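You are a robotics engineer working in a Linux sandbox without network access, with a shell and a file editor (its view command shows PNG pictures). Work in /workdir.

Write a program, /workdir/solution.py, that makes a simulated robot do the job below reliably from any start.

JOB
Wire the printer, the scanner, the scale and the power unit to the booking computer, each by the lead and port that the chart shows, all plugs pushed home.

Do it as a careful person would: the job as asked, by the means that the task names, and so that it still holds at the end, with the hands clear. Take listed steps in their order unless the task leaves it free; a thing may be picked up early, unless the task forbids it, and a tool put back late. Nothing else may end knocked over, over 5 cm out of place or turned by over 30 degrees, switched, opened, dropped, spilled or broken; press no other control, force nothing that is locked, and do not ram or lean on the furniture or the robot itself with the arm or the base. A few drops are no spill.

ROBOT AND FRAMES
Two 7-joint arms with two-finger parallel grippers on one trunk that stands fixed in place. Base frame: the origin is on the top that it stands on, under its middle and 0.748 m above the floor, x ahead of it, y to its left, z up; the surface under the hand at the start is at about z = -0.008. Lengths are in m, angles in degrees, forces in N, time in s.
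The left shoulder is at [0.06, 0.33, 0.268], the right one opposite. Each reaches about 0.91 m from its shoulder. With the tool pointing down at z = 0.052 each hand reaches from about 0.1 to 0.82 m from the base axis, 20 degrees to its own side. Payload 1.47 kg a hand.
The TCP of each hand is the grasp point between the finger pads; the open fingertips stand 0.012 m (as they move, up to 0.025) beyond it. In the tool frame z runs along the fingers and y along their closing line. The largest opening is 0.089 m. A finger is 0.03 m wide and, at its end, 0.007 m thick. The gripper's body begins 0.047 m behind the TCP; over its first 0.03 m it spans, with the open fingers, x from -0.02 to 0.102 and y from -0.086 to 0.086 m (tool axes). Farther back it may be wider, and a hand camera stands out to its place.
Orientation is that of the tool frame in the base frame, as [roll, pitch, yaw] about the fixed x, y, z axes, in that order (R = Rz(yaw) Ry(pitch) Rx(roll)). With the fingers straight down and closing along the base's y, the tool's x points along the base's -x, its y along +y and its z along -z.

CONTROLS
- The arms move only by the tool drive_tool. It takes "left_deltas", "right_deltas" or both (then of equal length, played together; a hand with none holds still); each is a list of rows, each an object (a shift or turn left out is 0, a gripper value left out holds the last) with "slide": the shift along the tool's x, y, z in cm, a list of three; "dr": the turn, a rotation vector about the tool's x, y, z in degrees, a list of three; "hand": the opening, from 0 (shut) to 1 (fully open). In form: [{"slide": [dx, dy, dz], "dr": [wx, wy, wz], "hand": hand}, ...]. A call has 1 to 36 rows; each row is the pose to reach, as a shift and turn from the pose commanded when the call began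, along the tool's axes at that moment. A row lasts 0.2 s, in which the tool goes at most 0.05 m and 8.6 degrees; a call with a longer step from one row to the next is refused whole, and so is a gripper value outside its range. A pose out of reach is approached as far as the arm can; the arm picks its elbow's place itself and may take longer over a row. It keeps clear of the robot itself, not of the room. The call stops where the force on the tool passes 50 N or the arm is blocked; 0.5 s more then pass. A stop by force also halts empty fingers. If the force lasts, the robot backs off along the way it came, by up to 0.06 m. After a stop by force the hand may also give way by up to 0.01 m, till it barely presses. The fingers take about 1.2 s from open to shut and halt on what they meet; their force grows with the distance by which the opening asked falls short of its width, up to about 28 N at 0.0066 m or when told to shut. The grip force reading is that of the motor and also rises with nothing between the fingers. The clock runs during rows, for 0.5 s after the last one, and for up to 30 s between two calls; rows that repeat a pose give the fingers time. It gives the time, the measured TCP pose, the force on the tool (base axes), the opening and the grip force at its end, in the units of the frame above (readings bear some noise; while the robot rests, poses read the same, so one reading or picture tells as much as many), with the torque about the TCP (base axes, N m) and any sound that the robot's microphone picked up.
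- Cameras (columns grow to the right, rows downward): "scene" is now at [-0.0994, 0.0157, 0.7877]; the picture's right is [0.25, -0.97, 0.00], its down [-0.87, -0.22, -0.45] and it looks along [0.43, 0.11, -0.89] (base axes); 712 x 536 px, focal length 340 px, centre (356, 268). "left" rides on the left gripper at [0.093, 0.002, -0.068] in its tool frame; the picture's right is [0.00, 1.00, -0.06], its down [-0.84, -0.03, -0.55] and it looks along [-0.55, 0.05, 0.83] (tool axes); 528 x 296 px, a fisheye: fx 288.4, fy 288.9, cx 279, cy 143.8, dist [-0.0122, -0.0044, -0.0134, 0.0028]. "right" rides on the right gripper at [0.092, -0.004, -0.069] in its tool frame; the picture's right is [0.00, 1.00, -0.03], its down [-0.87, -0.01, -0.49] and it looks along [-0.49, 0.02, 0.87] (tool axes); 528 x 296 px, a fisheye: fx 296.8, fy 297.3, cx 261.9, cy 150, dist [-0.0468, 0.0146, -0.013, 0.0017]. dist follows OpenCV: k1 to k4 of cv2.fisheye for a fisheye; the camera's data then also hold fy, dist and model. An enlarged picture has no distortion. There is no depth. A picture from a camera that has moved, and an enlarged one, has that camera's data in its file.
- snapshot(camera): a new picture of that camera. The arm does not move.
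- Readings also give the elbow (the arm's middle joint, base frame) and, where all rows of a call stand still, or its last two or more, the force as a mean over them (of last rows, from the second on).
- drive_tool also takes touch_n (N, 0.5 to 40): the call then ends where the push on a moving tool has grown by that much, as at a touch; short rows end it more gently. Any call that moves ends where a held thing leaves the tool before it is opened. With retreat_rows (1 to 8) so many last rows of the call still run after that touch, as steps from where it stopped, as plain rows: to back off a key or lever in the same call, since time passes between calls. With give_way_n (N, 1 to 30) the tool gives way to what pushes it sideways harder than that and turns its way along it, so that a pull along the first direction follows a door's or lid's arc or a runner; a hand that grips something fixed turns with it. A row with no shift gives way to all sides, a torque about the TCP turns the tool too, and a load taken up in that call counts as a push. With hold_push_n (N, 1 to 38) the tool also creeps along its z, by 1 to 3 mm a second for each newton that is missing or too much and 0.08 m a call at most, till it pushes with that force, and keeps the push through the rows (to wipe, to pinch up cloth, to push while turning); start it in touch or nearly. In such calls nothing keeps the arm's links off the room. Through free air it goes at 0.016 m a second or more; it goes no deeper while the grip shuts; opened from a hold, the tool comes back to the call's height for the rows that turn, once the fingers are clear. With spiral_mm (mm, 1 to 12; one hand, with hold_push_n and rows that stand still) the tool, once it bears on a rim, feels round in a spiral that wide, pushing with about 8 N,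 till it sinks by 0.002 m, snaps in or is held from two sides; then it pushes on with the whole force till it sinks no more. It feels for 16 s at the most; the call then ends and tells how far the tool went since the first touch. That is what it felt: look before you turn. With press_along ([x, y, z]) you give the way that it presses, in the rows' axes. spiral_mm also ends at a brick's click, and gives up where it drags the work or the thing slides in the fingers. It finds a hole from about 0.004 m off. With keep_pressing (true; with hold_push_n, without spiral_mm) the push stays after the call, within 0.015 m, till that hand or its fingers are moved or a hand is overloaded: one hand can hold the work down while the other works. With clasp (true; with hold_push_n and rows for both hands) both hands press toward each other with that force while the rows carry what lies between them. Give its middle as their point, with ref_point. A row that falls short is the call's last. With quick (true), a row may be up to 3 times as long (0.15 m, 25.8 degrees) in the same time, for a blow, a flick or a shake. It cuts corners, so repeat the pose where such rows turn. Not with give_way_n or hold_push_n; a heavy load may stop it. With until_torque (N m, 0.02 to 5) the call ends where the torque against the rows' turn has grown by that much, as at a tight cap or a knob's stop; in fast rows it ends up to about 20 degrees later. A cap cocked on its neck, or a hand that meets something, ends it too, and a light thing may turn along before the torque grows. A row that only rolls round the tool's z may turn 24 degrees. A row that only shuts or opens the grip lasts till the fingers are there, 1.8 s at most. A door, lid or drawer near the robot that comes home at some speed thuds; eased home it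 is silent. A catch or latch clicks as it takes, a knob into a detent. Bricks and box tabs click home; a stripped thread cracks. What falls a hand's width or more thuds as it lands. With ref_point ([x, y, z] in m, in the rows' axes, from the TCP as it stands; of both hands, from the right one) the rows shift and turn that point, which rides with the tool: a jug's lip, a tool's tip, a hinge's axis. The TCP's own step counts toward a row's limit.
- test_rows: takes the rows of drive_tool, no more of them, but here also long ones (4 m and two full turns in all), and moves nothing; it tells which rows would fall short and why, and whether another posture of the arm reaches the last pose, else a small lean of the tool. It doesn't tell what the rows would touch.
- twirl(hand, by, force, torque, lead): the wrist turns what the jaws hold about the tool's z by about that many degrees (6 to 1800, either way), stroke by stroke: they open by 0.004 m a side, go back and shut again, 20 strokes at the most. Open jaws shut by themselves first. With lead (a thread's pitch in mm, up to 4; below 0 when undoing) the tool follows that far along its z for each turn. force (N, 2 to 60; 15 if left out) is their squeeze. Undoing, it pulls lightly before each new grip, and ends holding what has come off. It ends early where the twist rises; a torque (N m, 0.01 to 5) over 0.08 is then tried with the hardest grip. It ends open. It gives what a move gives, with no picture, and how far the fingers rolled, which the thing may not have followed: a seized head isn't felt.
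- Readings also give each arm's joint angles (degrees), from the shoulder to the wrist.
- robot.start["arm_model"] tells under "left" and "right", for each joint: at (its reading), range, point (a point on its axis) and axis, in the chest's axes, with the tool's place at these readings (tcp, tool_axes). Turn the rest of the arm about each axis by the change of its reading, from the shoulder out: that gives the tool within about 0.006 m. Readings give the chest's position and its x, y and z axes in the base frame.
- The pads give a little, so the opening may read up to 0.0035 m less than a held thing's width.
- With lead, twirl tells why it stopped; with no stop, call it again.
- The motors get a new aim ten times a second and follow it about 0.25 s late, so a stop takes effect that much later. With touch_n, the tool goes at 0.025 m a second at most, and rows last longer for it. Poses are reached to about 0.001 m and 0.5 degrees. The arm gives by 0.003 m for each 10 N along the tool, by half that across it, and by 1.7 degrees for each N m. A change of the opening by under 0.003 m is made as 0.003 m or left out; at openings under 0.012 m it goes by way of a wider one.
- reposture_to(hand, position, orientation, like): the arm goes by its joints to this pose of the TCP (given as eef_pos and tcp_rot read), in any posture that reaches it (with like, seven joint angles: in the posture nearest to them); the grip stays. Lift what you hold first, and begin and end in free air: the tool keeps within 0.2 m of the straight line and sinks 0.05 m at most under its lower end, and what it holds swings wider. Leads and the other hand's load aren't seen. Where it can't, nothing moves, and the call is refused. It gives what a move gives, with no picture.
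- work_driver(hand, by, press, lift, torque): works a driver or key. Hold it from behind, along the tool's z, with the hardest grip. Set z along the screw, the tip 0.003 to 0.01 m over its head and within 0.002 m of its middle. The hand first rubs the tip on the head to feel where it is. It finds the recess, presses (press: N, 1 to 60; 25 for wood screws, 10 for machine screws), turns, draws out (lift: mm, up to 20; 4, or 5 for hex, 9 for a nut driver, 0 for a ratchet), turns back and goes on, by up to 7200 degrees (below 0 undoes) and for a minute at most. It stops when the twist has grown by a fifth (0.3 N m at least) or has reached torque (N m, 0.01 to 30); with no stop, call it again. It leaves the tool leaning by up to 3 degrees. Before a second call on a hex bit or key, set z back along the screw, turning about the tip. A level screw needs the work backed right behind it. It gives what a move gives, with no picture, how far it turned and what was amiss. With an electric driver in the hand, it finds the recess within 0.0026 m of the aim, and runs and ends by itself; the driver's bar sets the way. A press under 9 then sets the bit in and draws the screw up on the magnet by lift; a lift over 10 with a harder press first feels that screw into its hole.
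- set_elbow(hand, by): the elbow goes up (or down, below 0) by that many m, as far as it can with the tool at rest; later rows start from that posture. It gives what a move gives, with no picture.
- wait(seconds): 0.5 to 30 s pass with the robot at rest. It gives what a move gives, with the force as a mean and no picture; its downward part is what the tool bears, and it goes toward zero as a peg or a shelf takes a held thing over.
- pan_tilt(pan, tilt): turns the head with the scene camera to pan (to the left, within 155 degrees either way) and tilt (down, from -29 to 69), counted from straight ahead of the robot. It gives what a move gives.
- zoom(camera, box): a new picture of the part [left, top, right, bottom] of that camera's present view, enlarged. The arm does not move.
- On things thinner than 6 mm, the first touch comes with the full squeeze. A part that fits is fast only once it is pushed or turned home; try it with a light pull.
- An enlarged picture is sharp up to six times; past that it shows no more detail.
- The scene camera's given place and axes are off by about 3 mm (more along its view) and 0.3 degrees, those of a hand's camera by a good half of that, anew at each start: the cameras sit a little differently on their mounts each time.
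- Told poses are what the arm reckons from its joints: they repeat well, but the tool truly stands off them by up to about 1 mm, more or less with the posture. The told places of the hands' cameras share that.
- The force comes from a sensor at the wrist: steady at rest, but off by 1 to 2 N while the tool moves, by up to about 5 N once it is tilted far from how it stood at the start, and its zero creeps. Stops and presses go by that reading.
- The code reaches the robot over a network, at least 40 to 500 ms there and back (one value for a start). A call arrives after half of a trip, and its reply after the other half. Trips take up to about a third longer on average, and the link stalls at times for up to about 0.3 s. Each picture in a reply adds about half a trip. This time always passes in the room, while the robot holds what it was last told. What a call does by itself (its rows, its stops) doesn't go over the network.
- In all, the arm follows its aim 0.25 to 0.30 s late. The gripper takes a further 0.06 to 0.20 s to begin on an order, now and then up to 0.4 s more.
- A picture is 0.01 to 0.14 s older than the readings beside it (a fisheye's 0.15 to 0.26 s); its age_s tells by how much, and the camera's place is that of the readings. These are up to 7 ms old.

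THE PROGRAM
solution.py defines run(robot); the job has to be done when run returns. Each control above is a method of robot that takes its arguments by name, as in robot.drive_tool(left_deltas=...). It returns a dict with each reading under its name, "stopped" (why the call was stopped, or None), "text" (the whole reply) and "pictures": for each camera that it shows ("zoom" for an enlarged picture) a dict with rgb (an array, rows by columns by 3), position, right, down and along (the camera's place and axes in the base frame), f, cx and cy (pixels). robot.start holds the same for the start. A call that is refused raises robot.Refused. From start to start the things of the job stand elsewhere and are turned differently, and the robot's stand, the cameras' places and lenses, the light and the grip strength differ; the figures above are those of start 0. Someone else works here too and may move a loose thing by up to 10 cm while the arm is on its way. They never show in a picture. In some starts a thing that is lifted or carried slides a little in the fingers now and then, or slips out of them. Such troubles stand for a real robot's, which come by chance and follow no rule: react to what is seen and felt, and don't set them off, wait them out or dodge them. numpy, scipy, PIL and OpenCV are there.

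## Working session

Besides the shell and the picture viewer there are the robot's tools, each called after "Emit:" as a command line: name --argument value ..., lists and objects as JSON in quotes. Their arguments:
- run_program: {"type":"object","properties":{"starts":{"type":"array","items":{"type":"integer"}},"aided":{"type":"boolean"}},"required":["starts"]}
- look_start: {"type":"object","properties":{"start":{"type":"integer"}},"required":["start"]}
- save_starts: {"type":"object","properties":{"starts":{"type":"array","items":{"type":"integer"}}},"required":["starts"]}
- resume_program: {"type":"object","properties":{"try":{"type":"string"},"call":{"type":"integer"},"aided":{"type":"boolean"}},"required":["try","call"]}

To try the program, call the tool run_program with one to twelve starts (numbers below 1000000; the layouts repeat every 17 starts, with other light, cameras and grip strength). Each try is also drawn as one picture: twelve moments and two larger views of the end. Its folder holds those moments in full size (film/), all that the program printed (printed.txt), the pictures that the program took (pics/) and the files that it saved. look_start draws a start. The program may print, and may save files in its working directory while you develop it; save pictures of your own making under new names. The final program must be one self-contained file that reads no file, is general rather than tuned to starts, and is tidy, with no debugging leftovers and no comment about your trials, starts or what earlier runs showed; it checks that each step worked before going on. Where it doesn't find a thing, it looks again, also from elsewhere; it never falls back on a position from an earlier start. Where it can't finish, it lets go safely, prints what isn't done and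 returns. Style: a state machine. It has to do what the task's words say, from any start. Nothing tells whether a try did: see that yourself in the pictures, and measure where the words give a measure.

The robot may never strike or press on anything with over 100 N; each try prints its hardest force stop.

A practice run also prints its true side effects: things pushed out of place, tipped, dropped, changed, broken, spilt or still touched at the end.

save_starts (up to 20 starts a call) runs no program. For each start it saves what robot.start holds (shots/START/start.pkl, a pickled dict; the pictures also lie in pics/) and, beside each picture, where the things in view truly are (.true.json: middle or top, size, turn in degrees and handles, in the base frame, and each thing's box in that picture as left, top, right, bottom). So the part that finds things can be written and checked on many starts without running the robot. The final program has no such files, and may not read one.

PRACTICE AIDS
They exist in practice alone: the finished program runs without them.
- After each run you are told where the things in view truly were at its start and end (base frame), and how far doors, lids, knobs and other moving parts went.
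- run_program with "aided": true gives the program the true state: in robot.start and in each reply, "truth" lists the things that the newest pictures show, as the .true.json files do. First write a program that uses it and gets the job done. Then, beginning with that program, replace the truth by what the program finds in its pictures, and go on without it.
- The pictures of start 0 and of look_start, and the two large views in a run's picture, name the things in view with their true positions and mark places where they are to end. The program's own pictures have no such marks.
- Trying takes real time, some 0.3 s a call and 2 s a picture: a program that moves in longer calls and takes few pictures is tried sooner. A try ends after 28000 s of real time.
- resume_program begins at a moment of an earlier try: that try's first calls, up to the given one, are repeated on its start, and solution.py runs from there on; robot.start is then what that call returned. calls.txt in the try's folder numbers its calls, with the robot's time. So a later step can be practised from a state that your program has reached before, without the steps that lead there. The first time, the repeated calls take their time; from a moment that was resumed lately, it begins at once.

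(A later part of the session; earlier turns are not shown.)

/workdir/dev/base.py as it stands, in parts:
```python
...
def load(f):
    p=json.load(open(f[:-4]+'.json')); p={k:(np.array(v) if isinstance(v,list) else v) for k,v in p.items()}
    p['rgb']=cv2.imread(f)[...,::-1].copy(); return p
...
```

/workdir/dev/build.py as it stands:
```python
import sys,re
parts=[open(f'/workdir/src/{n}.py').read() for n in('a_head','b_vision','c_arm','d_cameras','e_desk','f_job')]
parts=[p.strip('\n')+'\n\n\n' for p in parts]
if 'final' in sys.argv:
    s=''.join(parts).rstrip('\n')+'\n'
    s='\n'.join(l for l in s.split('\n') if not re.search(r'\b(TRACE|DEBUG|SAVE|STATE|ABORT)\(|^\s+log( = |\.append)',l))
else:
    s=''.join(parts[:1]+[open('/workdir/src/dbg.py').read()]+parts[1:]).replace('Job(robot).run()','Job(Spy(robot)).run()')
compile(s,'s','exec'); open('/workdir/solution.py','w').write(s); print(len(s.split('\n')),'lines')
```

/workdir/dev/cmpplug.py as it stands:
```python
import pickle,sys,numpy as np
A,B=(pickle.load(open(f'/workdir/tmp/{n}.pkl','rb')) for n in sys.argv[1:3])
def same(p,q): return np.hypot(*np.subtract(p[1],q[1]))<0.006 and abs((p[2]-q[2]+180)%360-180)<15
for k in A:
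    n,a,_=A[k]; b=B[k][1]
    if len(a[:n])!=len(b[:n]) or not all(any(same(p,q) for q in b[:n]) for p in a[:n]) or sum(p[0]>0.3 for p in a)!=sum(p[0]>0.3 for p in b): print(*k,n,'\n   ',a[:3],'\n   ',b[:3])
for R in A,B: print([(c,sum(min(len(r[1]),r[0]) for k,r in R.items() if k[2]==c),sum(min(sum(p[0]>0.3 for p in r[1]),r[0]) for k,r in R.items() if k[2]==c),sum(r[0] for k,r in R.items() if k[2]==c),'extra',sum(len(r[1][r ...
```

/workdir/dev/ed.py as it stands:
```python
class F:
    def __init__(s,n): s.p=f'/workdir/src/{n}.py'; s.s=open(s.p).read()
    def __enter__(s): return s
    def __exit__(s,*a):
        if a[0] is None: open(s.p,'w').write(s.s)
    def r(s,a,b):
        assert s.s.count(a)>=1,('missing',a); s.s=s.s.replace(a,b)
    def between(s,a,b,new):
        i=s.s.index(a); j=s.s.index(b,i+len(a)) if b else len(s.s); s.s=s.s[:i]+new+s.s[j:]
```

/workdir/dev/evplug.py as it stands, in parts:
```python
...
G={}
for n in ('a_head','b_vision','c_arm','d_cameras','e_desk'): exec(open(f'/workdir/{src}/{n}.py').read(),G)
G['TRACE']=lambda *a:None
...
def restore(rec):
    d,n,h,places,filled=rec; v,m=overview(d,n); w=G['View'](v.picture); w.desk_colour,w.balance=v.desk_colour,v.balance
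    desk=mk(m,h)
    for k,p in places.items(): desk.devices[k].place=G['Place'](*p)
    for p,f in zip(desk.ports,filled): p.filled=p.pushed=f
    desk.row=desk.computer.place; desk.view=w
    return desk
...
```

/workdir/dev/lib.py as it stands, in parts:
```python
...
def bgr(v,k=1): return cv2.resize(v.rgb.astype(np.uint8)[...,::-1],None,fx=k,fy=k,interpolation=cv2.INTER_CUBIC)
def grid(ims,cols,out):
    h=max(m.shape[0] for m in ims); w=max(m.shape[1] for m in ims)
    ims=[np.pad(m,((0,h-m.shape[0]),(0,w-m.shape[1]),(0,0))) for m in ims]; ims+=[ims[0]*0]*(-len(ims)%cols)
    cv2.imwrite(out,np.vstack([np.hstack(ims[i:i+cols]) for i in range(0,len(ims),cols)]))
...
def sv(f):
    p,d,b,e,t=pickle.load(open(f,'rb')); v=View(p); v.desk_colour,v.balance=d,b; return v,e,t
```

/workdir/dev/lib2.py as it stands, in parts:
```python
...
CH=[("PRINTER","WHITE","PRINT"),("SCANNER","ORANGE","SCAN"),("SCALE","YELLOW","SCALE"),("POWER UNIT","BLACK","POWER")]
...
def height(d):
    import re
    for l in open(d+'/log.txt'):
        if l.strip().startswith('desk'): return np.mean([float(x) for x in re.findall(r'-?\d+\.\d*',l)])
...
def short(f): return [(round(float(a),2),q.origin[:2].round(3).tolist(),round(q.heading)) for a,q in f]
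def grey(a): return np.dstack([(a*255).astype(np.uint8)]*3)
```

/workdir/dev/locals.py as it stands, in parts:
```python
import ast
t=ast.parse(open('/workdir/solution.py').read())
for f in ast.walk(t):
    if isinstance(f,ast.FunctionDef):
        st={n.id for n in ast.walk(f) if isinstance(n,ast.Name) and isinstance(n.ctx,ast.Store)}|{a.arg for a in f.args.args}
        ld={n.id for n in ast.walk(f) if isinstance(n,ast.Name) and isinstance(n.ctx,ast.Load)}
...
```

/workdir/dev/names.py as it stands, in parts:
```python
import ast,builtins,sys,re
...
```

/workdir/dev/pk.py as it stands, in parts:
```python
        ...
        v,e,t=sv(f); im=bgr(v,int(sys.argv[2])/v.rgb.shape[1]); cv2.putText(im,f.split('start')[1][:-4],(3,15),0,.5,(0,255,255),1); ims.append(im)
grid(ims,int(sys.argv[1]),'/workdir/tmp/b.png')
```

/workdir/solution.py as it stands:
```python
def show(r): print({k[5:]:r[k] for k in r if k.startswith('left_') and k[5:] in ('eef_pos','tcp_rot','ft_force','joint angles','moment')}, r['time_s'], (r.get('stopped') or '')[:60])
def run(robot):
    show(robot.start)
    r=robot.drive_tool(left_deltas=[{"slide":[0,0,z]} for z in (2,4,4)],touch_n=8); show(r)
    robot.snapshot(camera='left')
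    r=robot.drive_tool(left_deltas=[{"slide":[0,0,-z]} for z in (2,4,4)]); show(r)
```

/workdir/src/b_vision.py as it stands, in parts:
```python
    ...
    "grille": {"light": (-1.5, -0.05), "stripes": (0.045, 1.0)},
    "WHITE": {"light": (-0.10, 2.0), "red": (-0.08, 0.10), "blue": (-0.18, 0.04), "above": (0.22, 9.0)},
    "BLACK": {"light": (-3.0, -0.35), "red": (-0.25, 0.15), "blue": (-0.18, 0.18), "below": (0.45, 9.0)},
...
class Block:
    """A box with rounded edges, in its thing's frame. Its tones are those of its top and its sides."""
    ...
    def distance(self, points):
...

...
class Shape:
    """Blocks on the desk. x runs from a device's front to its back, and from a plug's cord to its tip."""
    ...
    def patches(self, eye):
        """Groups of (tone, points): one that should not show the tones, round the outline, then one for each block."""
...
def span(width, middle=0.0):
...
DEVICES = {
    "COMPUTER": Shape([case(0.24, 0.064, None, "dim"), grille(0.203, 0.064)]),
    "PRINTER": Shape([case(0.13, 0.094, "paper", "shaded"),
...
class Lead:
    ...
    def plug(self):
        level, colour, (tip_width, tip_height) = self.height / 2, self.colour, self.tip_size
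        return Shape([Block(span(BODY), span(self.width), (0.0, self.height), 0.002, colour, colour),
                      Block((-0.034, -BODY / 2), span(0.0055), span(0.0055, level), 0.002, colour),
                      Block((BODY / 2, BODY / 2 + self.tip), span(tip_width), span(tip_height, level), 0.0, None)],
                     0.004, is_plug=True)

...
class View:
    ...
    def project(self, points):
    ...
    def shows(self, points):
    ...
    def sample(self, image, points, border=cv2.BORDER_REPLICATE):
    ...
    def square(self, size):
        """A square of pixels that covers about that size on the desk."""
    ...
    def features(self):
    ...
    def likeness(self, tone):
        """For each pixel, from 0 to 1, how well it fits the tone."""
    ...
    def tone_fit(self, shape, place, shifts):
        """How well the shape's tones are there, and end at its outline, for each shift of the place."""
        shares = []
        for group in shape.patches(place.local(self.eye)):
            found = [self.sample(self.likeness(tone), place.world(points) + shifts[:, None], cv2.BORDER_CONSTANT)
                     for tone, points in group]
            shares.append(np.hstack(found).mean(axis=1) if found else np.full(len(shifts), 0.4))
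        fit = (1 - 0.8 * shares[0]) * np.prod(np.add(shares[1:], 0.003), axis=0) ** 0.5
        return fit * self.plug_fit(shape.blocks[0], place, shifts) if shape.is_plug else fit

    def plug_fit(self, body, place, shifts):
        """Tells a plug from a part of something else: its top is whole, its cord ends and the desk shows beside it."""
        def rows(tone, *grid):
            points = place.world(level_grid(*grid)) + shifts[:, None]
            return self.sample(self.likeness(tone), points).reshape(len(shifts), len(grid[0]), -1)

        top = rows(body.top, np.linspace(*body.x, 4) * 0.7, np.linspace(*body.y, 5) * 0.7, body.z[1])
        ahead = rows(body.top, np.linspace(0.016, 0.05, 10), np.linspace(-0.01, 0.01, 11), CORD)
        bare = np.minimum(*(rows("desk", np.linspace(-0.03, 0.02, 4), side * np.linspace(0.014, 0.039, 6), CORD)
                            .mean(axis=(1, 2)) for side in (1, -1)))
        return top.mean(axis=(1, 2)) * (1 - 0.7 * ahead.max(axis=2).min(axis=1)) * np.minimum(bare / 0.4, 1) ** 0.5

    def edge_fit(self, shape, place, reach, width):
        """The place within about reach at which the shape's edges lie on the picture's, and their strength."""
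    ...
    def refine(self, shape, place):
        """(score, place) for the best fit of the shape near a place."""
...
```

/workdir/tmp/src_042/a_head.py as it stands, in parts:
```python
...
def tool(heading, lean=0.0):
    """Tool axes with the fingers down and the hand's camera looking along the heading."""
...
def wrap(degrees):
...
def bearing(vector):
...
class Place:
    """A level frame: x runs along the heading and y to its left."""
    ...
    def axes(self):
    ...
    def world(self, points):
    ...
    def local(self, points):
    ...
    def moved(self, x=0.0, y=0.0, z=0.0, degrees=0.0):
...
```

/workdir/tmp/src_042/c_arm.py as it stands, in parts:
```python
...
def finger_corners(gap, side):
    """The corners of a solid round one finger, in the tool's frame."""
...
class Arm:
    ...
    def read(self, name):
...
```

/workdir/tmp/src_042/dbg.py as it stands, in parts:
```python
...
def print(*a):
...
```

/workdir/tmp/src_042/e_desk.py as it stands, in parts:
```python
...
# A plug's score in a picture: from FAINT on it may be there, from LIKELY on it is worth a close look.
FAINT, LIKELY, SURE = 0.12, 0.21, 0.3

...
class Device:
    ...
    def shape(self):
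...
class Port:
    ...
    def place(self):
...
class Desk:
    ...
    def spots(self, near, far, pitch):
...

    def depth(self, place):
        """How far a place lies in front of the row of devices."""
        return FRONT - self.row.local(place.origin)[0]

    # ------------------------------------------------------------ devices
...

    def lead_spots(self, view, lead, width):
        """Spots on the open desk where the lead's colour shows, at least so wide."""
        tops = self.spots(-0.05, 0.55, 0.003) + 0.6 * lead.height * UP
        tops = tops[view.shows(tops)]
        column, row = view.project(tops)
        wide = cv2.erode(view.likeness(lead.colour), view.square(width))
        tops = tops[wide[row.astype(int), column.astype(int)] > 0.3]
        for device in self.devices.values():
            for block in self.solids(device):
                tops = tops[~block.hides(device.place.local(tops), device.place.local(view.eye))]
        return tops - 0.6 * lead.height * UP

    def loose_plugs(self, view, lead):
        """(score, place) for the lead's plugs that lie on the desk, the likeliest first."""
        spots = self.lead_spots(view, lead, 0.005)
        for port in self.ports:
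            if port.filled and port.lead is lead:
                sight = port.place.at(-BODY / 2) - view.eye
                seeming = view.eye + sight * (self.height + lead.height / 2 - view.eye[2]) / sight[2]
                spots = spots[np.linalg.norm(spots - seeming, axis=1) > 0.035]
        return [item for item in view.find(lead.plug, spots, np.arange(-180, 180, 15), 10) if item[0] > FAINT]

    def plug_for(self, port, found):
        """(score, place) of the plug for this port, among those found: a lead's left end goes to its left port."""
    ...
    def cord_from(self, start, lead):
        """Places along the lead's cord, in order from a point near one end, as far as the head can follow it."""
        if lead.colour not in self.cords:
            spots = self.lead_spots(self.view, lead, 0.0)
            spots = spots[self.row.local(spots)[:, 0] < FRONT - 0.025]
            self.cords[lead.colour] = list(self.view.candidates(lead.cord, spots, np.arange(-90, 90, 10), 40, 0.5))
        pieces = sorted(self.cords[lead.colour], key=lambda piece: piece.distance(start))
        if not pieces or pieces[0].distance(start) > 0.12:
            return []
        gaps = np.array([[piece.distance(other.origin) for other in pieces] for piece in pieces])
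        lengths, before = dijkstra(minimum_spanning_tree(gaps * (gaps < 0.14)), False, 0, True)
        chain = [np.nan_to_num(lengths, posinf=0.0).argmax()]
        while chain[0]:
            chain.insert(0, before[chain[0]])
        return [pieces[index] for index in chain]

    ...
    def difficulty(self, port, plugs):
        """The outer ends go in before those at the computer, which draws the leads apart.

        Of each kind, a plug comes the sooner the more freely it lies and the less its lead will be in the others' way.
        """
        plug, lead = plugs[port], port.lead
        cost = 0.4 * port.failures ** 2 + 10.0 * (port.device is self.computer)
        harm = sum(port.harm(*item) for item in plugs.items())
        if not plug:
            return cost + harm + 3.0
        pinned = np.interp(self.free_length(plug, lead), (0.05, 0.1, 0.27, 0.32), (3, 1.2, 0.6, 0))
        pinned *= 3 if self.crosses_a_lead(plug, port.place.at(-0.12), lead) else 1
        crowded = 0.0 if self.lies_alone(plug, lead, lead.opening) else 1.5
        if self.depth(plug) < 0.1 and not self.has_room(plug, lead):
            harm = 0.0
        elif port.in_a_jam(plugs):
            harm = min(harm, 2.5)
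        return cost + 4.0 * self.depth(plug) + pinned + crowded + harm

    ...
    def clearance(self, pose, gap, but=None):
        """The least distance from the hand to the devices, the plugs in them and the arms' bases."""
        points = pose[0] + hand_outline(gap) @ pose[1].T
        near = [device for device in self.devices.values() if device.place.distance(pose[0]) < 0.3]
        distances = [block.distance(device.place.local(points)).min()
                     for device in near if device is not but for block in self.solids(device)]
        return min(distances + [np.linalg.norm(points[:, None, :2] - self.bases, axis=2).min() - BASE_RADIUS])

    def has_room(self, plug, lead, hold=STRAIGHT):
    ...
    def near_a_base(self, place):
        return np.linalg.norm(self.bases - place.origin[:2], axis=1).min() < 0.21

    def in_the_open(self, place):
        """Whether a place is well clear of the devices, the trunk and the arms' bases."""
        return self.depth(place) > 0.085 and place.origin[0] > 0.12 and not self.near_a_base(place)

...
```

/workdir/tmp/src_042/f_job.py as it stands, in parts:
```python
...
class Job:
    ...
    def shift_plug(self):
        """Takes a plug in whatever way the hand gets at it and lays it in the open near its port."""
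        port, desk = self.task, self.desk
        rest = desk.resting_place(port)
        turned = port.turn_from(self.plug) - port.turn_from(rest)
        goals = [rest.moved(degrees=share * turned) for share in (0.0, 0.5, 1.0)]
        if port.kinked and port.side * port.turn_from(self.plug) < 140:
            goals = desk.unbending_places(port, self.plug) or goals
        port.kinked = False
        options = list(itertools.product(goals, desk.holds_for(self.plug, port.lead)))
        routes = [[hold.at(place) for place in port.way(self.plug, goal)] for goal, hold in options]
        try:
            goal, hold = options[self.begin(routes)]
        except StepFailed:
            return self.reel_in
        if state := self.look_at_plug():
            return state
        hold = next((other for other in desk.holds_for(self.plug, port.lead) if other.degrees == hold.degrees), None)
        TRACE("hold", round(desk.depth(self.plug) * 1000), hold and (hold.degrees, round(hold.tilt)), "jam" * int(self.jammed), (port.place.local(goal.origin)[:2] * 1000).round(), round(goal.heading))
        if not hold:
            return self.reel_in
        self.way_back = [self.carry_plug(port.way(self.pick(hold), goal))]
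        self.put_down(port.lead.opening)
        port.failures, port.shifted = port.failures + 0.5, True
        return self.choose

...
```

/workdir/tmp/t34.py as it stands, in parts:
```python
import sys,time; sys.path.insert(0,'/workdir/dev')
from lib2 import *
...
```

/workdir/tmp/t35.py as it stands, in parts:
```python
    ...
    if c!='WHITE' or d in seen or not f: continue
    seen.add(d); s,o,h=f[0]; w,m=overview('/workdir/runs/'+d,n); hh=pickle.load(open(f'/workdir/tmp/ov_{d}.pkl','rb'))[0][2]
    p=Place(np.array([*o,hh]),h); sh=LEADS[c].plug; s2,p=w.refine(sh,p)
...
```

View /workdir/tmp/a.png

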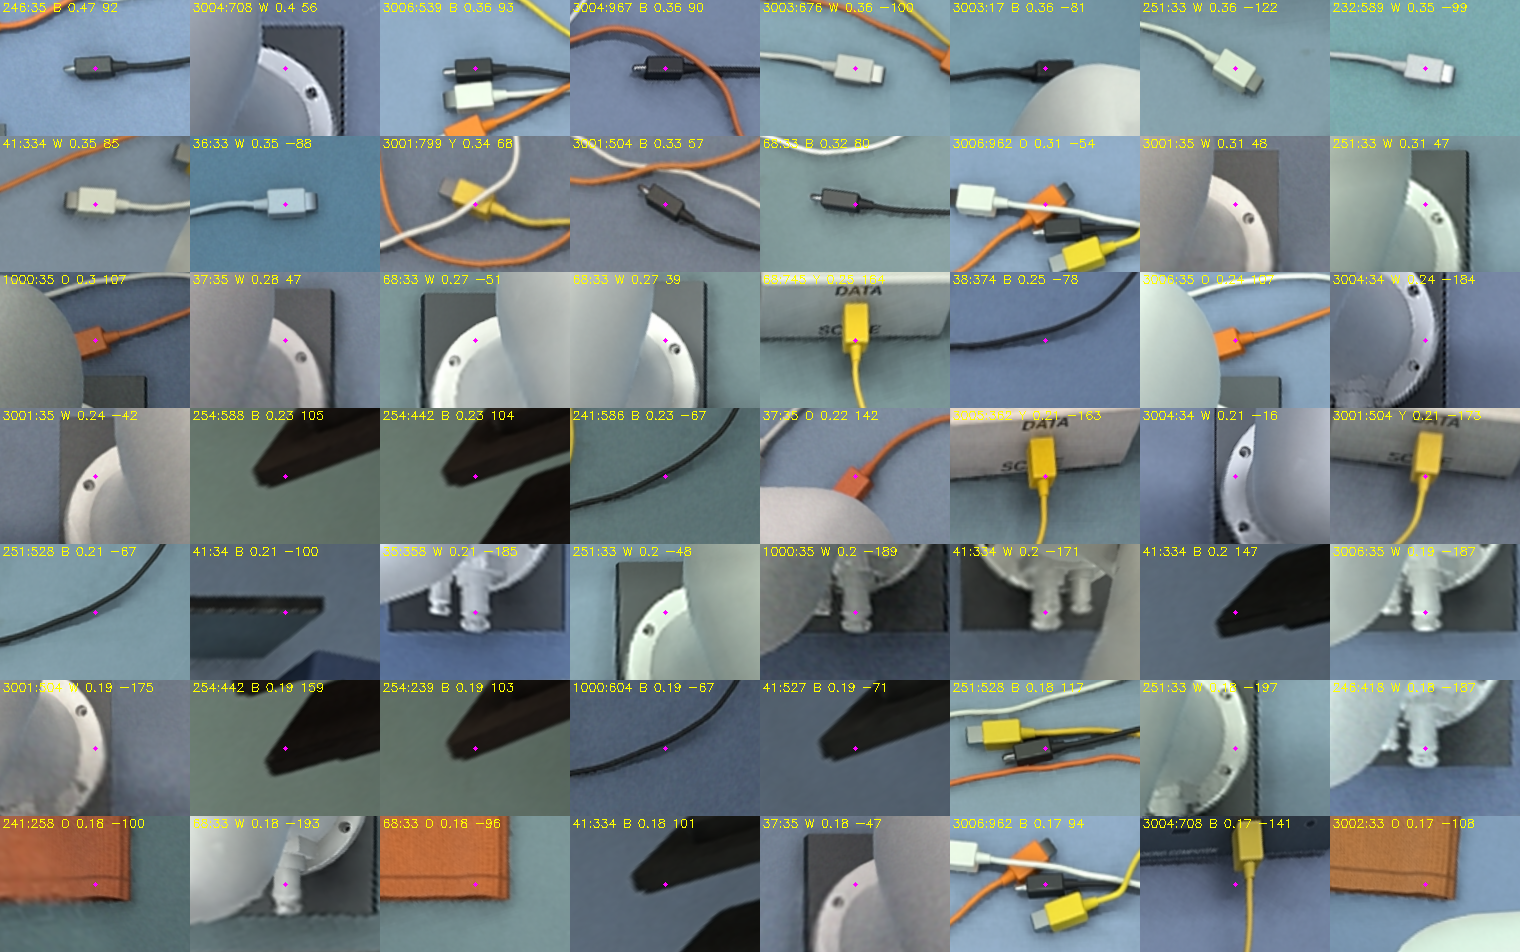

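```bash
cd /workdir && cat > tmp/e6.py <<'EOF'
import sys; sys.path.insert(0,'/workdir/dev')
from ed import F
with F('b_vision') as f:
    f.r('''np.minimum(bare / 0.4, 1) ** 0.5''','''np.minimum(bare / 0.4, 1)''')
    f.r('''        return Shape([Block(span(BODY), span(self.width), (0.0, self.height), 0.002, colour, colour),''',
'''        side = None if colour == "WHITE" else colour
        return Shape([Block(span(BODY), span(self.width), (0.0, self.height), 0.002, colour, side),''')
with F('e_desk') as f:
    f.r('''        tops = tops[view.shows(tops)]
''','''        tops = tops[view.shows(tops) & (self.from_the_bases(tops) > 0.02)]
''')
    f.r('''self.spots(-0.05, 0.55, 0.003)''','''self.spots(0.02, 0.55, 0.003)''')
    f.r('''        return min(distances + [np.linalg.norm(points[:, None, :2] - self.bases, axis=2).min() - BASE_RADIUS])
''','''        return min(distances + [self.from_the_bases(points).min()])

    def from_the_bases(self, points):
        return np.linalg.norm(points[..., None, :2] - self.bases, axis=-1).min(axis=-1) - BASE_RADIUS
''')
    f.r('''        return np.linalg.norm(self.bases - place.origin[:2], axis=1).min() < 0.21
''','''        return self.from_the_bases(place.origin) < 0.144
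''')
EOF
python tmp/e6.py; export OMP_NUM_THREADS=1 OPENBLAS_NUM_THREADS=1; python dev/evplug.py src p_new3; python dev/cmpplug.py p_new2 p_new3 | tail -2; python tmp/t34.py p_new3
cat > dev/evclose.py <<'EOF'
# close looks and searches against the truth, for two source folders
import sys,os; sys.path.insert(0,'/workdir/dev')
from lib2 import *
from multiprocessing import Pool
GS=[]
for src in sys.argv[1:]:
    G={}
    for n in ('a_head','b_vision','c_arm','d_cameras','e_desk'): exec(open(f'/workdir/{src}/{n}.py').read(),G)
    G['TRACE']=lambda *a:None; GS.append(G)
cv2.setNumThreads(1)
def one(f):
    d=f.split('/')[-2]; n=int(f.split('/')[-1][:4]); rec=[r for r in pickle.load(open(f'/workdir/tmp/ov_{d}.pkl','rb')) if r[1]<n][-1]
    v,e,T=sv(f); out=[]
    for G in GS:
        w=G['View'](v.picture); w.desk_colour,w.balance=v.desk_colour,v.balance
        desk=G['Desk'](rec[3]['COMPUTER'][0][1],[(0.06,0.33,0.268),(0.06,-0.33,0.268)]); desk.height=rec[2]
        for name,colour,label in CH:
            side=int(np.sign(SLOTS[name])); o=G['Port'](desk.devices[name],G['LEADS'][colour],side)
            o.partner=G['Port'](desk.computer,G['LEADS'][colour],-side,label,partner=o,offset=PORT_PITCH*(2-PORT_NAMES.index(label))); desk.ports+=[o,o.partner]
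        for k,p in rec[3].items(): desk.devices[k].place=G['Place'](*p)
        for p,x in zip(desk.ports,rec[4]): p.filled=x
        lead=G['LEADS'][e[0]]; found=desk.loose_plugs(w,lead); res=[]
        ts=[Place(np.array(t['centre']),t['yaw']+90).moved(-(lead.tip-0.01)/2) for t in T if t['name']==e[0].lower()+' plug' and t['centre'][2]<0.02]
        ts=[t for t in ts if w.shows(t.origin)]
        for s,p in found:
            if 'plug' in f: p,_=w.edge_fit(lead.plug,p,0.0021,0.0007)
            t=min(ts,key=lambda t:t.distance(p.origin),default=None)
            res.append((round(float(s),2),)+((round(1000*t.distance(p.origin)),round(abs(wrap(t.heading-p.heading)))) if t and t.distance(p.origin)<0.02 else ()))
        out.append(res)
    return d+f[-16:].replace('.pkl',''),e[0][0],len(ts),out
fs=sorted(f for r in ('035','040') for k in ('plug','search') for f in glob.glob(f'/workdir/runs/{r}*/*_{k}.pkl'))
R=Pool(2).map(one,fs,1); print(len(R))
def bad(r,n,close): return any(len(x)==1 and x[0]>0.2 or len(x)==3 and (x[0]<0.3 or x[1]>(3 if close else 6) or x[2]>(4 if close else 10)) for x in r) or sum(len(x)==3 for x in r)<n
for name,c,n,out in R:
    if any(bad(r,n,'plug' in name) for r in out): print(name,c,n,*[[x for x in r if len(x)==3 or x[0]>0.2] for r in out])
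EOF
```

```text
301 1.4385683650531556
[('WHITE', 115, 90, 121, 'extra', 36, 0), ('ORANGE', 108, 91, 113, 'extra', 8, 0), ('YELLOW', 99, 93, 106, 'extra', 18, 0), ('BLACK', 100, 79, 100, 'extra', 58, 1)]
[('WHITE', 102, 101, 121, 'extra', 0, 0), ('ORANGE', 111, 97, 113, 'extra', 37, 0), ('YELLOW', 99, 99, 106, 'extra', 7, 0), ('BLACK', 99, 93, 100, 'extra', 61, 1)]
66
```

```bash
cd /workdir && export OMP_NUM_THREADS=1 OPENBLAS_NUM_THREADS=1; python dev/evclose.py tmp/src_041 src
```

```text
145
035_start3535/0324_plug B 1 [(0.53, 0, 1)] [(0.53, 0, 1), (0.22,)]
035_start3535/0710_plug B 1 [(0.56, 1, 1)] [(0.56, 1, 1), (0.26,), (0.22,)]
035_start3636/0407_plug B 1 [(0.55, 3, 0)] [(0.54, 3, 0), (0.24,), (0.23,)]
035_start3737/0595_plug B 1 [(0.57, 2, 0)] [(0.57, 2, 1), (0.21,)]
035_start37/0650_search W 1 [(0.13, 14, 158)] [(0.44, 3, 2)]
035_start3838/0284_plug B 1 [(0.6, 2, 1)] [(0.6, 2, 1), (0.22,)]
035_start3838/0573_plug B 1 [(0.55, 1, 1)] [(0.56, 1, 1), (0.25,)]
035_start3838/0676_plug O 1 [(0.25, 1, 1)] [(0.56, 1, 1)]
035_start4141/0200_plug B 1 [(0.45, 3, 0)] []
035_start41/0417_search W 1 [(0.2, 2, 1)] [(0.51, 2, 1)]
035_start41/0748_search Y 1 [(0.44, 7, 1)] [(0.45, 7, 0)]
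035_start41/0760_search Y 1 [(0.42, 7, 1)] [(0.43, 7, 1)]
035_start41/0772_search Y 1 [(0.43, 7, 1)] [(0.43, 7, 1)]
035_start41/0784_search Y 1 [(0.43, 7, 1)] [(0.43, 7, 1)]
035_start41/0796_search Y 1 [(0.45, 7, 1)] [(0.45, 8, 1)]
035_start68/0419_search W 1 [(0.37, 8, 2)] [(0.5, 8, 3)]
040_start100000/0412_plug B 1 [(0.49, 1, 0)] [(0.49, 1, 0), (0.22,)]
040_start1000/0561_search O 1 [(0.29, 3, 1)] [(0.34, 5, 1)]
040_start100000/0979_plug B 1 [(0.48, 2, 1)] [(0.25,)]
040_start23232/0489_plug B 1 [(0.48, 1, 0)] []
040_start23232/0546_plug Y 1 [(0.54, 4, 1)] [(0.56, 4, 1)]
040_start23232/0634_plug Y 1 [(0.57, 1, 1), (0.25,)] [(0.57, 1, 1)]
040_start24141/0545_plug B 1 [(0.39, 1, 0)] [(0.23,), (0.21,)]
040_start241/0551_search B 1 [(0.44, 1, 1)] []
040_start24141/0555_plug B 1 [(0.42, 1, 0)] [(0.22,), (0.21,)]
040_start24646/0445_plug B 1 [(0.59, 2, 0)] [(0.58, 2, 0), (0.22,), (0.22,)]
040_start24646/0651_plug B 1 [(0.46, 1, 1)] [(0.21,)]
040_start25151/0341_plug B 1 [(0.58, 1, 0)] [(0.58, 1, 0), (0.22,)]
040_start251/0579_search B 1 [] [(0.28, 2, 0)]
040_start251/0583_search B 1 [] [(0.4, 2, 1)]
040_start25151/0619_plug B 1 [(0.52, 2, 1)] [(0.49, 2, 1), (0.23,), (0.21,)]
040_start25454/0278_plug B 1 [(0.51, 1, 0)] [(0.5, 1, 0), (0.22,)]
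040_start254/0491_search B 1 [(0.28, 3, 3)] [(0.44, 3, 3)]
040_start25454/0499_plug B 1 [(0.3, 2, 0), (0.25,)] [(0.53, 2, 1)]
040_start25454/0605_plug B 1 [(0.56, 1, 1), (0.24,)] [(0.56, 1, 1)]
```

```bash
cd /workdir && cat > tmp/t36.py <<'EOF'
import sys,time; sys.path.insert(0,'/workdir/dev')
from lib2 import *
ims=[]
for f in '035_start41/0200_plug 040_start1000/0979_plug 040_start232/0489_plug 040_start241/0545_plug 040_start241/0551_search 040_start246/0651_plug'.split():
    w,e,T=sv(f'/workdir/runs/{f}.pkl'); lead=LEADS[e[0]]; h=height('/workdir/runs/'+f.split('/')[0])
    ts=[Place(np.array([*t['centre'][:2],h]),t['yaw']+90) for t in T if t['name']==e[0].lower()+' plug' and t['centre'][2]<0.02]
    p=[t for t in ts if w.shows(t.origin)][0]; sh=lead.plug; s2,p=w.refine(sh,p); u,r=map(int,w.project(p.at(0,0,0.013)))
    print(f,round(s2,2),[[round(float(w.sample(w.likeness(t),p.world(q)[None]).mean()),2) for t,q in g] for g in sh.patches(p.local(w.eye))[1:]],w.plug_fit(sh.blocks[0],p,np.zeros((1,3))).round(2),{k:round(float(f[r,u]),2) for k,f in w.features.items()})
    k=260/w.rgb.shape[1]; ims.append(np.vstack([cv2.resize(x,None,fx=k,fy=k,interpolation=cv2.INTER_AREA) for x in (bgr(w),grey(w.likeness('BLACK')))]))
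grid(ims,6,'/workdir/tmp/b.png')
EOF
python tmp/t36.py
```

```text
035_start41/0200_plug 0.15 [[0.81, 0.51], [0.89]] [0.35] {'light': -0.5, 'red': 0.01, 'blue': -0.04, 'tint': 0.21, 'above': 0.66, 'below': 0.33, 'stripes': 0.02}
040_start1000/0979_plug 0.32 [[1.0, 0.7], [0.92]] [0.68] {'light': -0.63, 'red': -0.01, 'blue': -0.03, 'tint': 0.26, 'above': 0.46, 'below': 0.38, 'stripes': 0.03}
040_start232/0489_plug 0.28 [[0.88, 0.59], [0.93]] [0.57] {'light': -0.74, 'red': -0.0, 'blue': -0.03, 'tint': 0.32, 'above': 0.71, 'below': 0.36, 'stripes': 0.04}
040_start241/0545_plug 0.06 [[0.97, 0.18], [0.9]] [0.16] {'light': -0.45, 'red': -0.0, 'blue': -0.06, 'tint': 0.24, 'above': 0.69, 'below': 0.16, 'stripes': 0.04}
040_start241/0551_search 0.16 [[0.95, 0.52], [0.88]] [0.36] {'light': -0.45, 'red': -0.03, 'blue': -0.04, 'tint': 0.21, 'above': 0.26, 'below': 0.25, 'stripes': 0.03}
040_start246/0651_plug 0.23 [[0.91, 0.53], [0.93]] [0.5] {'light': -0.64, 'red': -0.02, 'blue': -0.04, 'tint': 0.23, 'above': 0.52, 'below': 0.34, 'stripes': 0.03}
```

View /workdir/tmp/b.png

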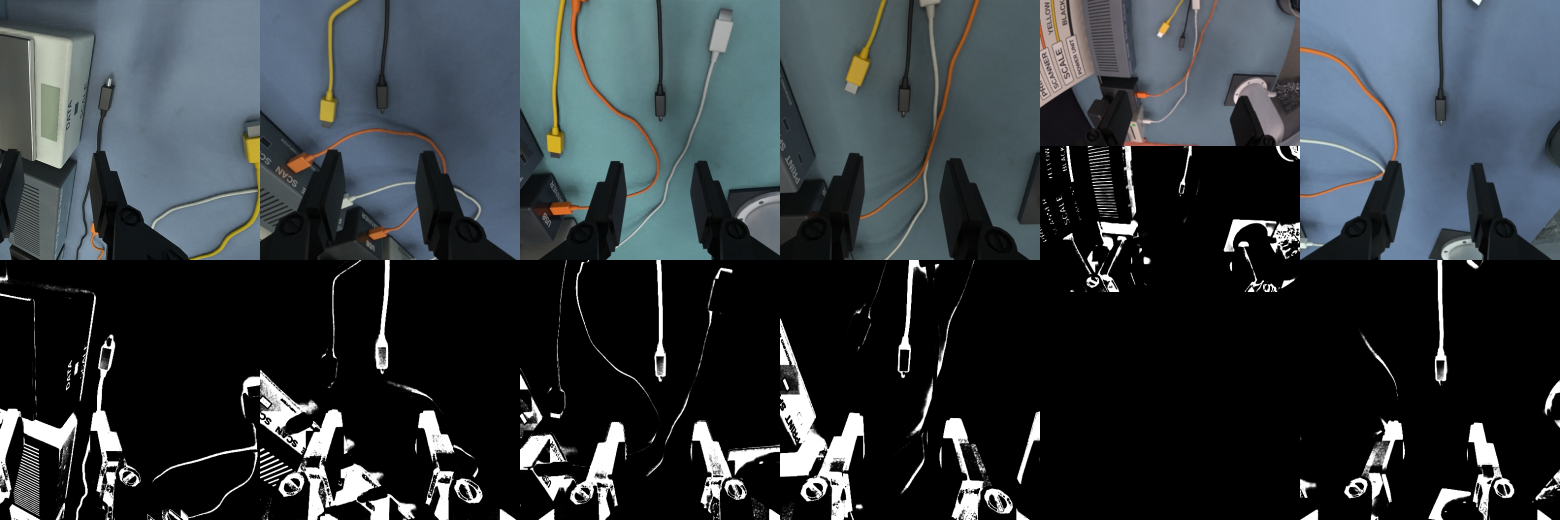

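```bash
cd /workdir && cat > tmp/e7.py <<'EOF'
import sys; sys.path.insert(0,'/workdir/dev')
from ed import F
with F('b_vision') as f:
    f.r('''    "WHITE": {"light"''','''    "gleaming": {"light": (-3.0, -0.25), "red": (-0.25, 0.15), "blue": (-0.18, 0.18), "tint": (0.08, 1.0),
                 "below": (0.2, 9.0)},
    "WHITE": {"light"''')
    f.r('''        side = None if colour == "WHITE" else colour
''','''        top, side = {"WHITE": (colour, None), "BLACK": ("gleaming", colour)}.get(colour, (colour, colour))
''')
    f.r("0.002, colour, side),","0.002, top, side),")
    f.r("self.plug_fit(shape.blocks[0], place, shifts)","self.plug_fit(*shape.blocks[:2], place, shifts)")
    f.r("def plug_fit(self, body, place, shifts)","def plug_fit(self, body, neck, place, shifts)")
    f.r("ahead = rows(body.top,","ahead = rows(neck.top,")
with F('e_desk') as f:
    f.r('''    def lead_spots(self, view, lead, width):
        """Spots on the open desk where the lead's colour shows, at least so wide."""
        tops = self.spots(0.02, 0.55, 0.003) + 0.6 * lead.height * UP
''','''    def spots_for(self, view, shape):
        """Spots on the open desk where the tone of the shape's top shows, at least a quarter as wide."""
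        body = shape.blocks[0]
        tops = self.spots(0.02, 0.55, 0.003) + body.z[1] * UP
''')
    f.r("cv2.erode(view.likeness(lead.colour), view.square(width))","cv2.erode(view.likeness(body.top), view.square(body.half[1] / 2))")
    f.r("return tops - 0.6 * lead.height * UP","return tops - body.z[1] * UP")
    f.r("self.lead_spots(view, lead, 0.005)","self.spots_for(view, lead.plug)")
    f.r("self.lead_spots(self.view, lead, 0.0)","self.spots_for(self.view, lead.cord)")
s=open('/workdir/dev/evclose.py').read()
s=s.replace('''        desk=G['Desk']''','''        x=(w.eye-e[1]) if 'plug' in f else -w.axes[:,1]; A=tool(bearing(x)+180)
        if 'plug' in f: A=tool(e[2]+180*(abs(wrap(bearing(x)+180-e[2]))>90))
        pos=w.eye-A@(0.093,0,-0.068); w.fingers=[pos+finger_corners(0.0445 if 'plug' in f else 0.089,s)@A.T for s in (1,-1)]
        desk=G['Desk']''').replace("d+f[-16:].replace('.pkl','')","f[14:-4]")
open('/workdir/dev/evclose.py','w').write(s)
EOF
python tmp/e7.py; export OMP_NUM_THREADS=1 OPENBLAS_NUM_THREADS=1; python dev/evclose.py tmp/src_041 src
```

```text
145
035_start35/0324_plug B 1 [(0.53, 0, 1), (0.24,)] [(0.46, 0, 1)]
035_start37/0364_plug B 1 [(0.6, 1, 1), (0.22,)] [(0.57, 1, 1)]
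035_start37/0650_search W 1 [] [(0.44, 3, 2)]
035_start38/0676_plug O 1 [(0.25, 1, 1)] [(0.56, 1, 1)]
035_start41/0417_search W 1 [(0.2, 2, 1)] [(0.51, 2, 1)]
035_start41/0748_search Y 1 [(0.44, 7, 1)] [(0.45, 7, 1)]
035_start41/0760_search Y 1 [(0.42, 7, 1)] [(0.42, 7, 2)]
035_start41/0772_search Y 1 [(0.43, 7, 1)] [(0.43, 7, 1)]
035_start41/0784_search Y 1 [(0.43, 7, 1)] [(0.43, 7, 1)]
035_start41/0796_search Y 1 [(0.45, 7, 1)] [(0.45, 8, 1)]
035_start68/0419_search W 1 [(0.37, 8, 2)] [(0.5, 8, 2)]
035_start68/0486_search B 1 [(0.51, 4, 0)] [(0.46, 4, 0), (0.22,)]
040_start1000/0561_search O 1 [(0.29, 3, 1)] [(0.34, 5, 1)]
040_start232/0546_plug Y 1 [(0.54, 4, 1)] [(0.56, 4, 1)]
040_start232/0634_plug Y 1 [(0.57, 1, 1), (0.25,)] [(0.56, 1, 1)]
040_start241/0545_plug B 1 [(0.39, 1, 0)] [(0.44, 1, 0), (0.23,)]
040_start241/0551_search B 1 [(0.44, 1, 1)] [(0.48, 1, 1), (0.25,)]
040_start251/0579_search B 1 [] [(0.28, 3, 0)]
040_start251/0583_search B 1 [] [(0.38, 2, 0)]
040_start254/0491_search B 1 [(0.28, 3, 3)] [(0.43, 3, 3)]
040_start254/0605_plug B 1 [(0.56, 1, 1), (0.26,)] [(0.54, 1, 0)]
```

```bash
cd /workdir && export OMP_NUM_THREADS=1 OPENBLAS_NUM_THREADS=1; python dev/evplug.py src p_new3; python dev/cmpplug.py p_new2 p_new3 | tail -2; python tmp/t34.py p_new3
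```

```text
301 1.666396730109634
[('WHITE', 115, 90, 121, 'extra', 36, 0), ('ORANGE', 108, 91, 113, 'extra', 8, 0), ('YELLOW', 99, 93, 106, 'extra', 18, 0), ('BLACK', 100, 79, 100, 'extra', 58, 1)]
[('WHITE', 103, 101, 121, 'extra', 0, 0), ('ORANGE', 111, 97, 113, 'extra', 31, 0), ('YELLOW', 99, 99, 106, 'extra', 1, 0), ('BLACK', 100, 93, 100, 'extra', 81, 1)]
74
```

View /workdir/tmp/a.png

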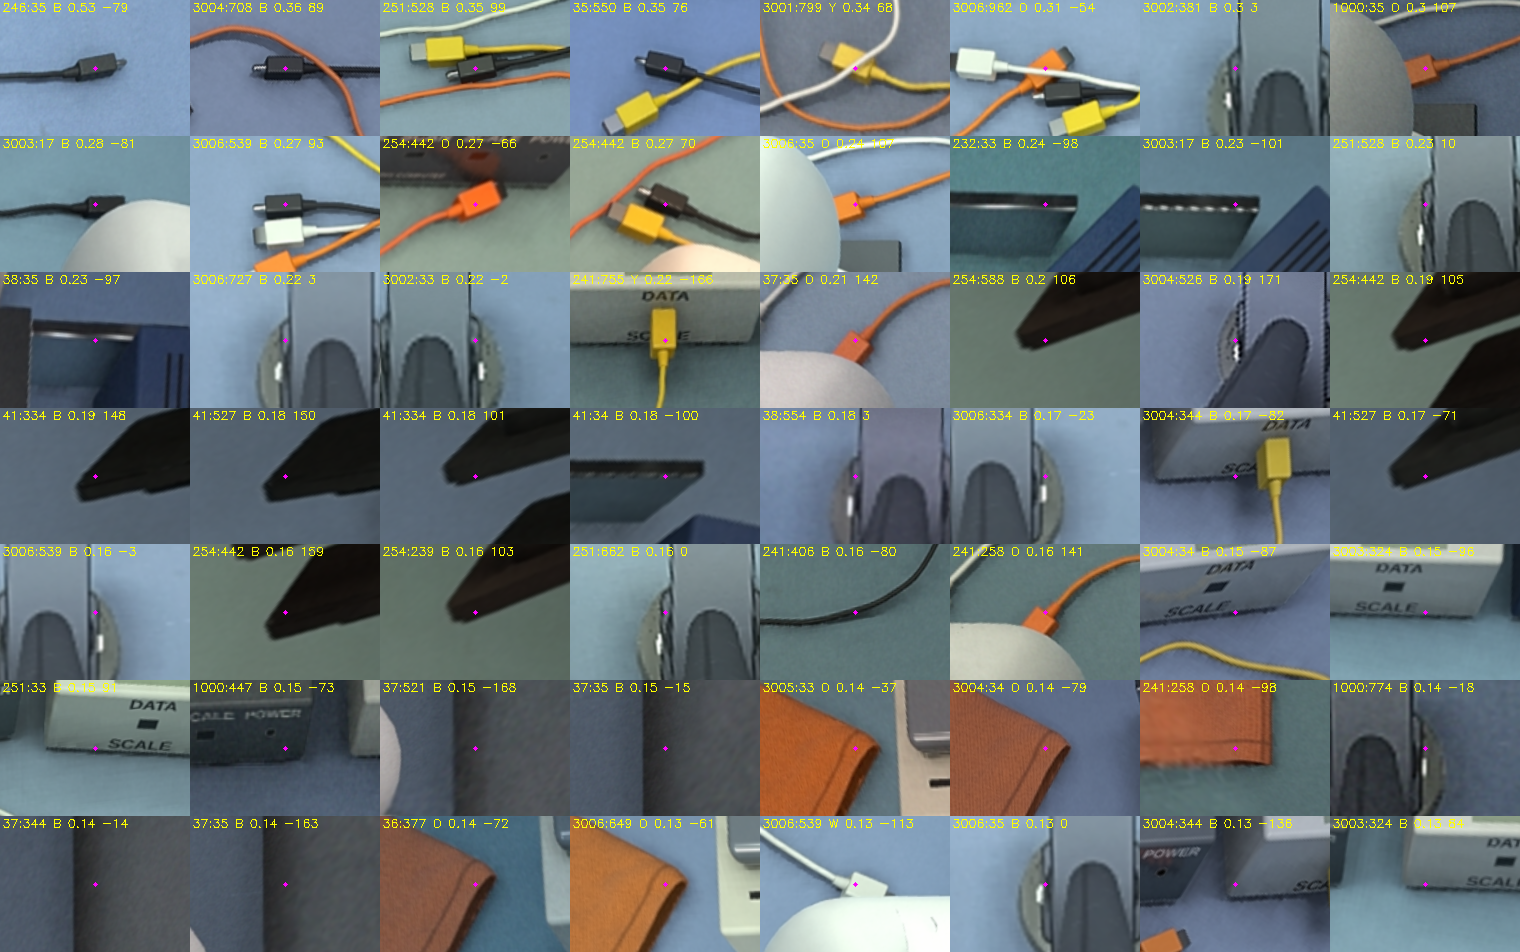

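```bash
cd /workdir && cat > tmp/e8.py <<'EOF'
import sys; sys.path.insert(0,'/workdir/dev')
from ed import F
with F('e_desk') as f:
    f.r('''    def spots_for(self, view, shape):
        """Spots on the open desk where the tone of the shape's top shows, at least a quarter as wide."""
        body = shape.blocks[0]
        tops = self.spots(0.02, 0.55, 0.003) + body.z[1] * UP
        tops = tops[view.shows(tops) & (self.from_the_bases(tops) > 0.02)]
''','''    def spots_for(self, view, shape, depth):
        """Spots so far or more in front of the devices where the tone of the shape's top shows, and not as a line."""
        body = shape.blocks[0]
        tops = self.spots(0.06, 0.55, 0.003) + body.z[1] * UP
        tops = tops[view.shows(tops) & (self.from_the_bases(tops) > 0.02) & (self.depth(tops) > depth)]
''')
    f.r('''    def depth(self, place):
        """How far a place lies in front of the row of devices."""
        return FRONT - self.row.local(place.origin)[0]
''','''    def depth(self, points):
        """How far points lie in front of the row of devices."""
        return FRONT - self.row.local(points)[..., 0]
''')
    f.r("self.depth(plug)","self.depth(plug.origin)"); f.r("self.depth(place)","self.depth(place.origin)")
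    f.r("self.spots_for(view, lead.plug)","self.spots_for(view, lead.plug, -0.04)")
    f.r('''            spots = self.spots_for(self.view, lead.cord)
            spots = spots[self.row.local(spots)[:, 0] < FRONT - 0.025]
''','''            spots = self.spots_for(self.view, lead.cord, 0.025)
''')
    f.r("FAINT, LIKELY, SURE = 0.12, 0.21, 0.3","FAINT, LIKELY, SURE = 0.15, 0.22, 0.3")
with F('f_job') as f:
    f.r("desk.depth(self.plug)","desk.depth(self.plug.origin)")
s=open('/workdir/dev/evclose.py').read().replace("        lead=G['LEADS'][e[0]];","        desk.row=desk.computer.place; lead=G['LEADS'][e[0]];"); open('/workdir/dev/evclose.py','w').write(s)
EOF
python tmp/e8.py; grep -n "depth(" src/*.py | cut -c1-150; python dev/build.py final && python dev/names.py && python dev/locals.py; awk 'length>120' solution.py; python dev/build.py
cat > tmp/t37.py <<'EOF'
# which end does plug_for take a lone plug for?
import sys; sys.argv=['x','src','none']; sys.path.insert(0,'/workdir/dev')
from evplug import *
def one(rec):
    desk=restore(rec); out=[]
    for p in desk.ports:
        if p.label or p.filled or p.partner.filled: continue
        f=desk.loose_plugs(desk.view,p.lead)
        both=[desk.plug_for(q,f) for q in (p,p.partner)]
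        if min(b[0] for b in both)>0.3:
            for q,b in zip((p,p.partner),both):
                if not desk.plug_for(q,[b])[1]: out.append(('WRONG',rec[0][14:],rec[1],p.lead.colour,q.side,short([b])))
        else: out.append((rec[0][14:],rec[1],p.lead.colour,p.side,[short([b]) if b[1] else None for b in both]))
    return out
recs=[r for f in sorted(glob.glob('/workdir/tmp/ov_0*.pkl')) for r in pickle.load(open(f,'rb'))[3::3]]
for o in Pool(2).map(one,recs,1):
    for l in o: print(*l)
EOF
export OMP_NUM_THREADS=1 OPENBLAS_NUM_THREADS=1; python tmp/t37.py
```

```text
src/e_desk.py:124:    def depth(self, points):
src/e_desk.py:185:        tops = tops[view.shows(tops) & (self.from_the_bases(tops) > 0.02) & (self.depth(tops) > depth)]
src/e_desk.py:282:        if self.depth(plug.origin) < 0.1 and not self.has_room(plug, lead):
src/e_desk.py:286:        return cost + 4.0 * self.depth(plug.origin) + pinned + crowded + harm
src/e_desk.py:325:        return self.depth(place.origin) > 0.085 and place.origin[0] > 0.12 and not self.near_a_base(place)
src/f_job.py:234:        TRACE("hold", round(desk.depth(self.plug.origin) * 1000), hold and (hold.degrees, round(hold.tilt)), "jam" * int(self.jammed)
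1859 lines
undefined set()
unused set()
no attr set()
[]
set()
1943 lines
035_start37 258 ORANGE 1 [[(0.21, [0.221, 0.34], 141)], [(0.56, [0.236, -0.032], -38)]]
035_start68 277 WHITE 1 [None, [(0.6, [0.25, 0.103], -20)]]
035_start68 458 WHITE 1 [None, [(0.58, [0.25, 0.098], -26)]]
040_start1000 230 WHITE 1 [None, [(0.52, [0.122, -0.055], -67)]]
040_start1000 361 WHITE 1 [None, [(0.51, [0.122, -0.057], -70)]]
040_start1000 512 WHITE 1 [None, [(0.51, [0.122, -0.057], -70)]]
040_start241 290 ORANGE 1 [[(0.15, [0.226, 0.334], 142)], [(0.64, [0.238, -0.034], -37)]]
040_start254 307 WHITE 1 [[(0.56, [0.332, 0.07], 100)], None]
041_start3003 48 BLACK -1 [[(0.26, [0.253, -0.35], -80)], [(0.53, [0.256, 0.129], 85)]]
041_start3003 385 BLACK -1 [[(0.27, [0.253, -0.35], -80)], [(0.55, [0.256, 0.129], 84)]]
041_start3004 226 WHITE 1 [[(0.58, [0.302, 0.02], 39)], None]
041_start3004 410 WHITE 1 [[(0.57, [0.302, 0.021], 39)], None]
041_start3006 234 WHITE 1 [None, [(0.47, [0.126, -0.057], -67)]]
041_start3006 398 WHITE 1 [None, [(0.46, [0.125, -0.059], -70)]]
041_start3006 398 ORANGE 1 [[(0.3, [0.167, 0.298], 105)], [(0.59, [0.292, -0.096], -73)]]
041_start3006 597 WHITE 1 [[(0.64, [0.291, 0.026], 88)], None]
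041_start3006 675 WHITE 1 [[(0.64, [0.291, 0.026], 88)], None]
041_start3006 752 WHITE 1 [[(0.63, [0.284, 0.026], 61)], None]
041_start3006 844 WHITE 1 [[(0.63, [0.279, 0.072], 75)], None]
041_start3006 893 WHITE 1 [[(0.63, [0.279, 0.072], 75)], None]
```

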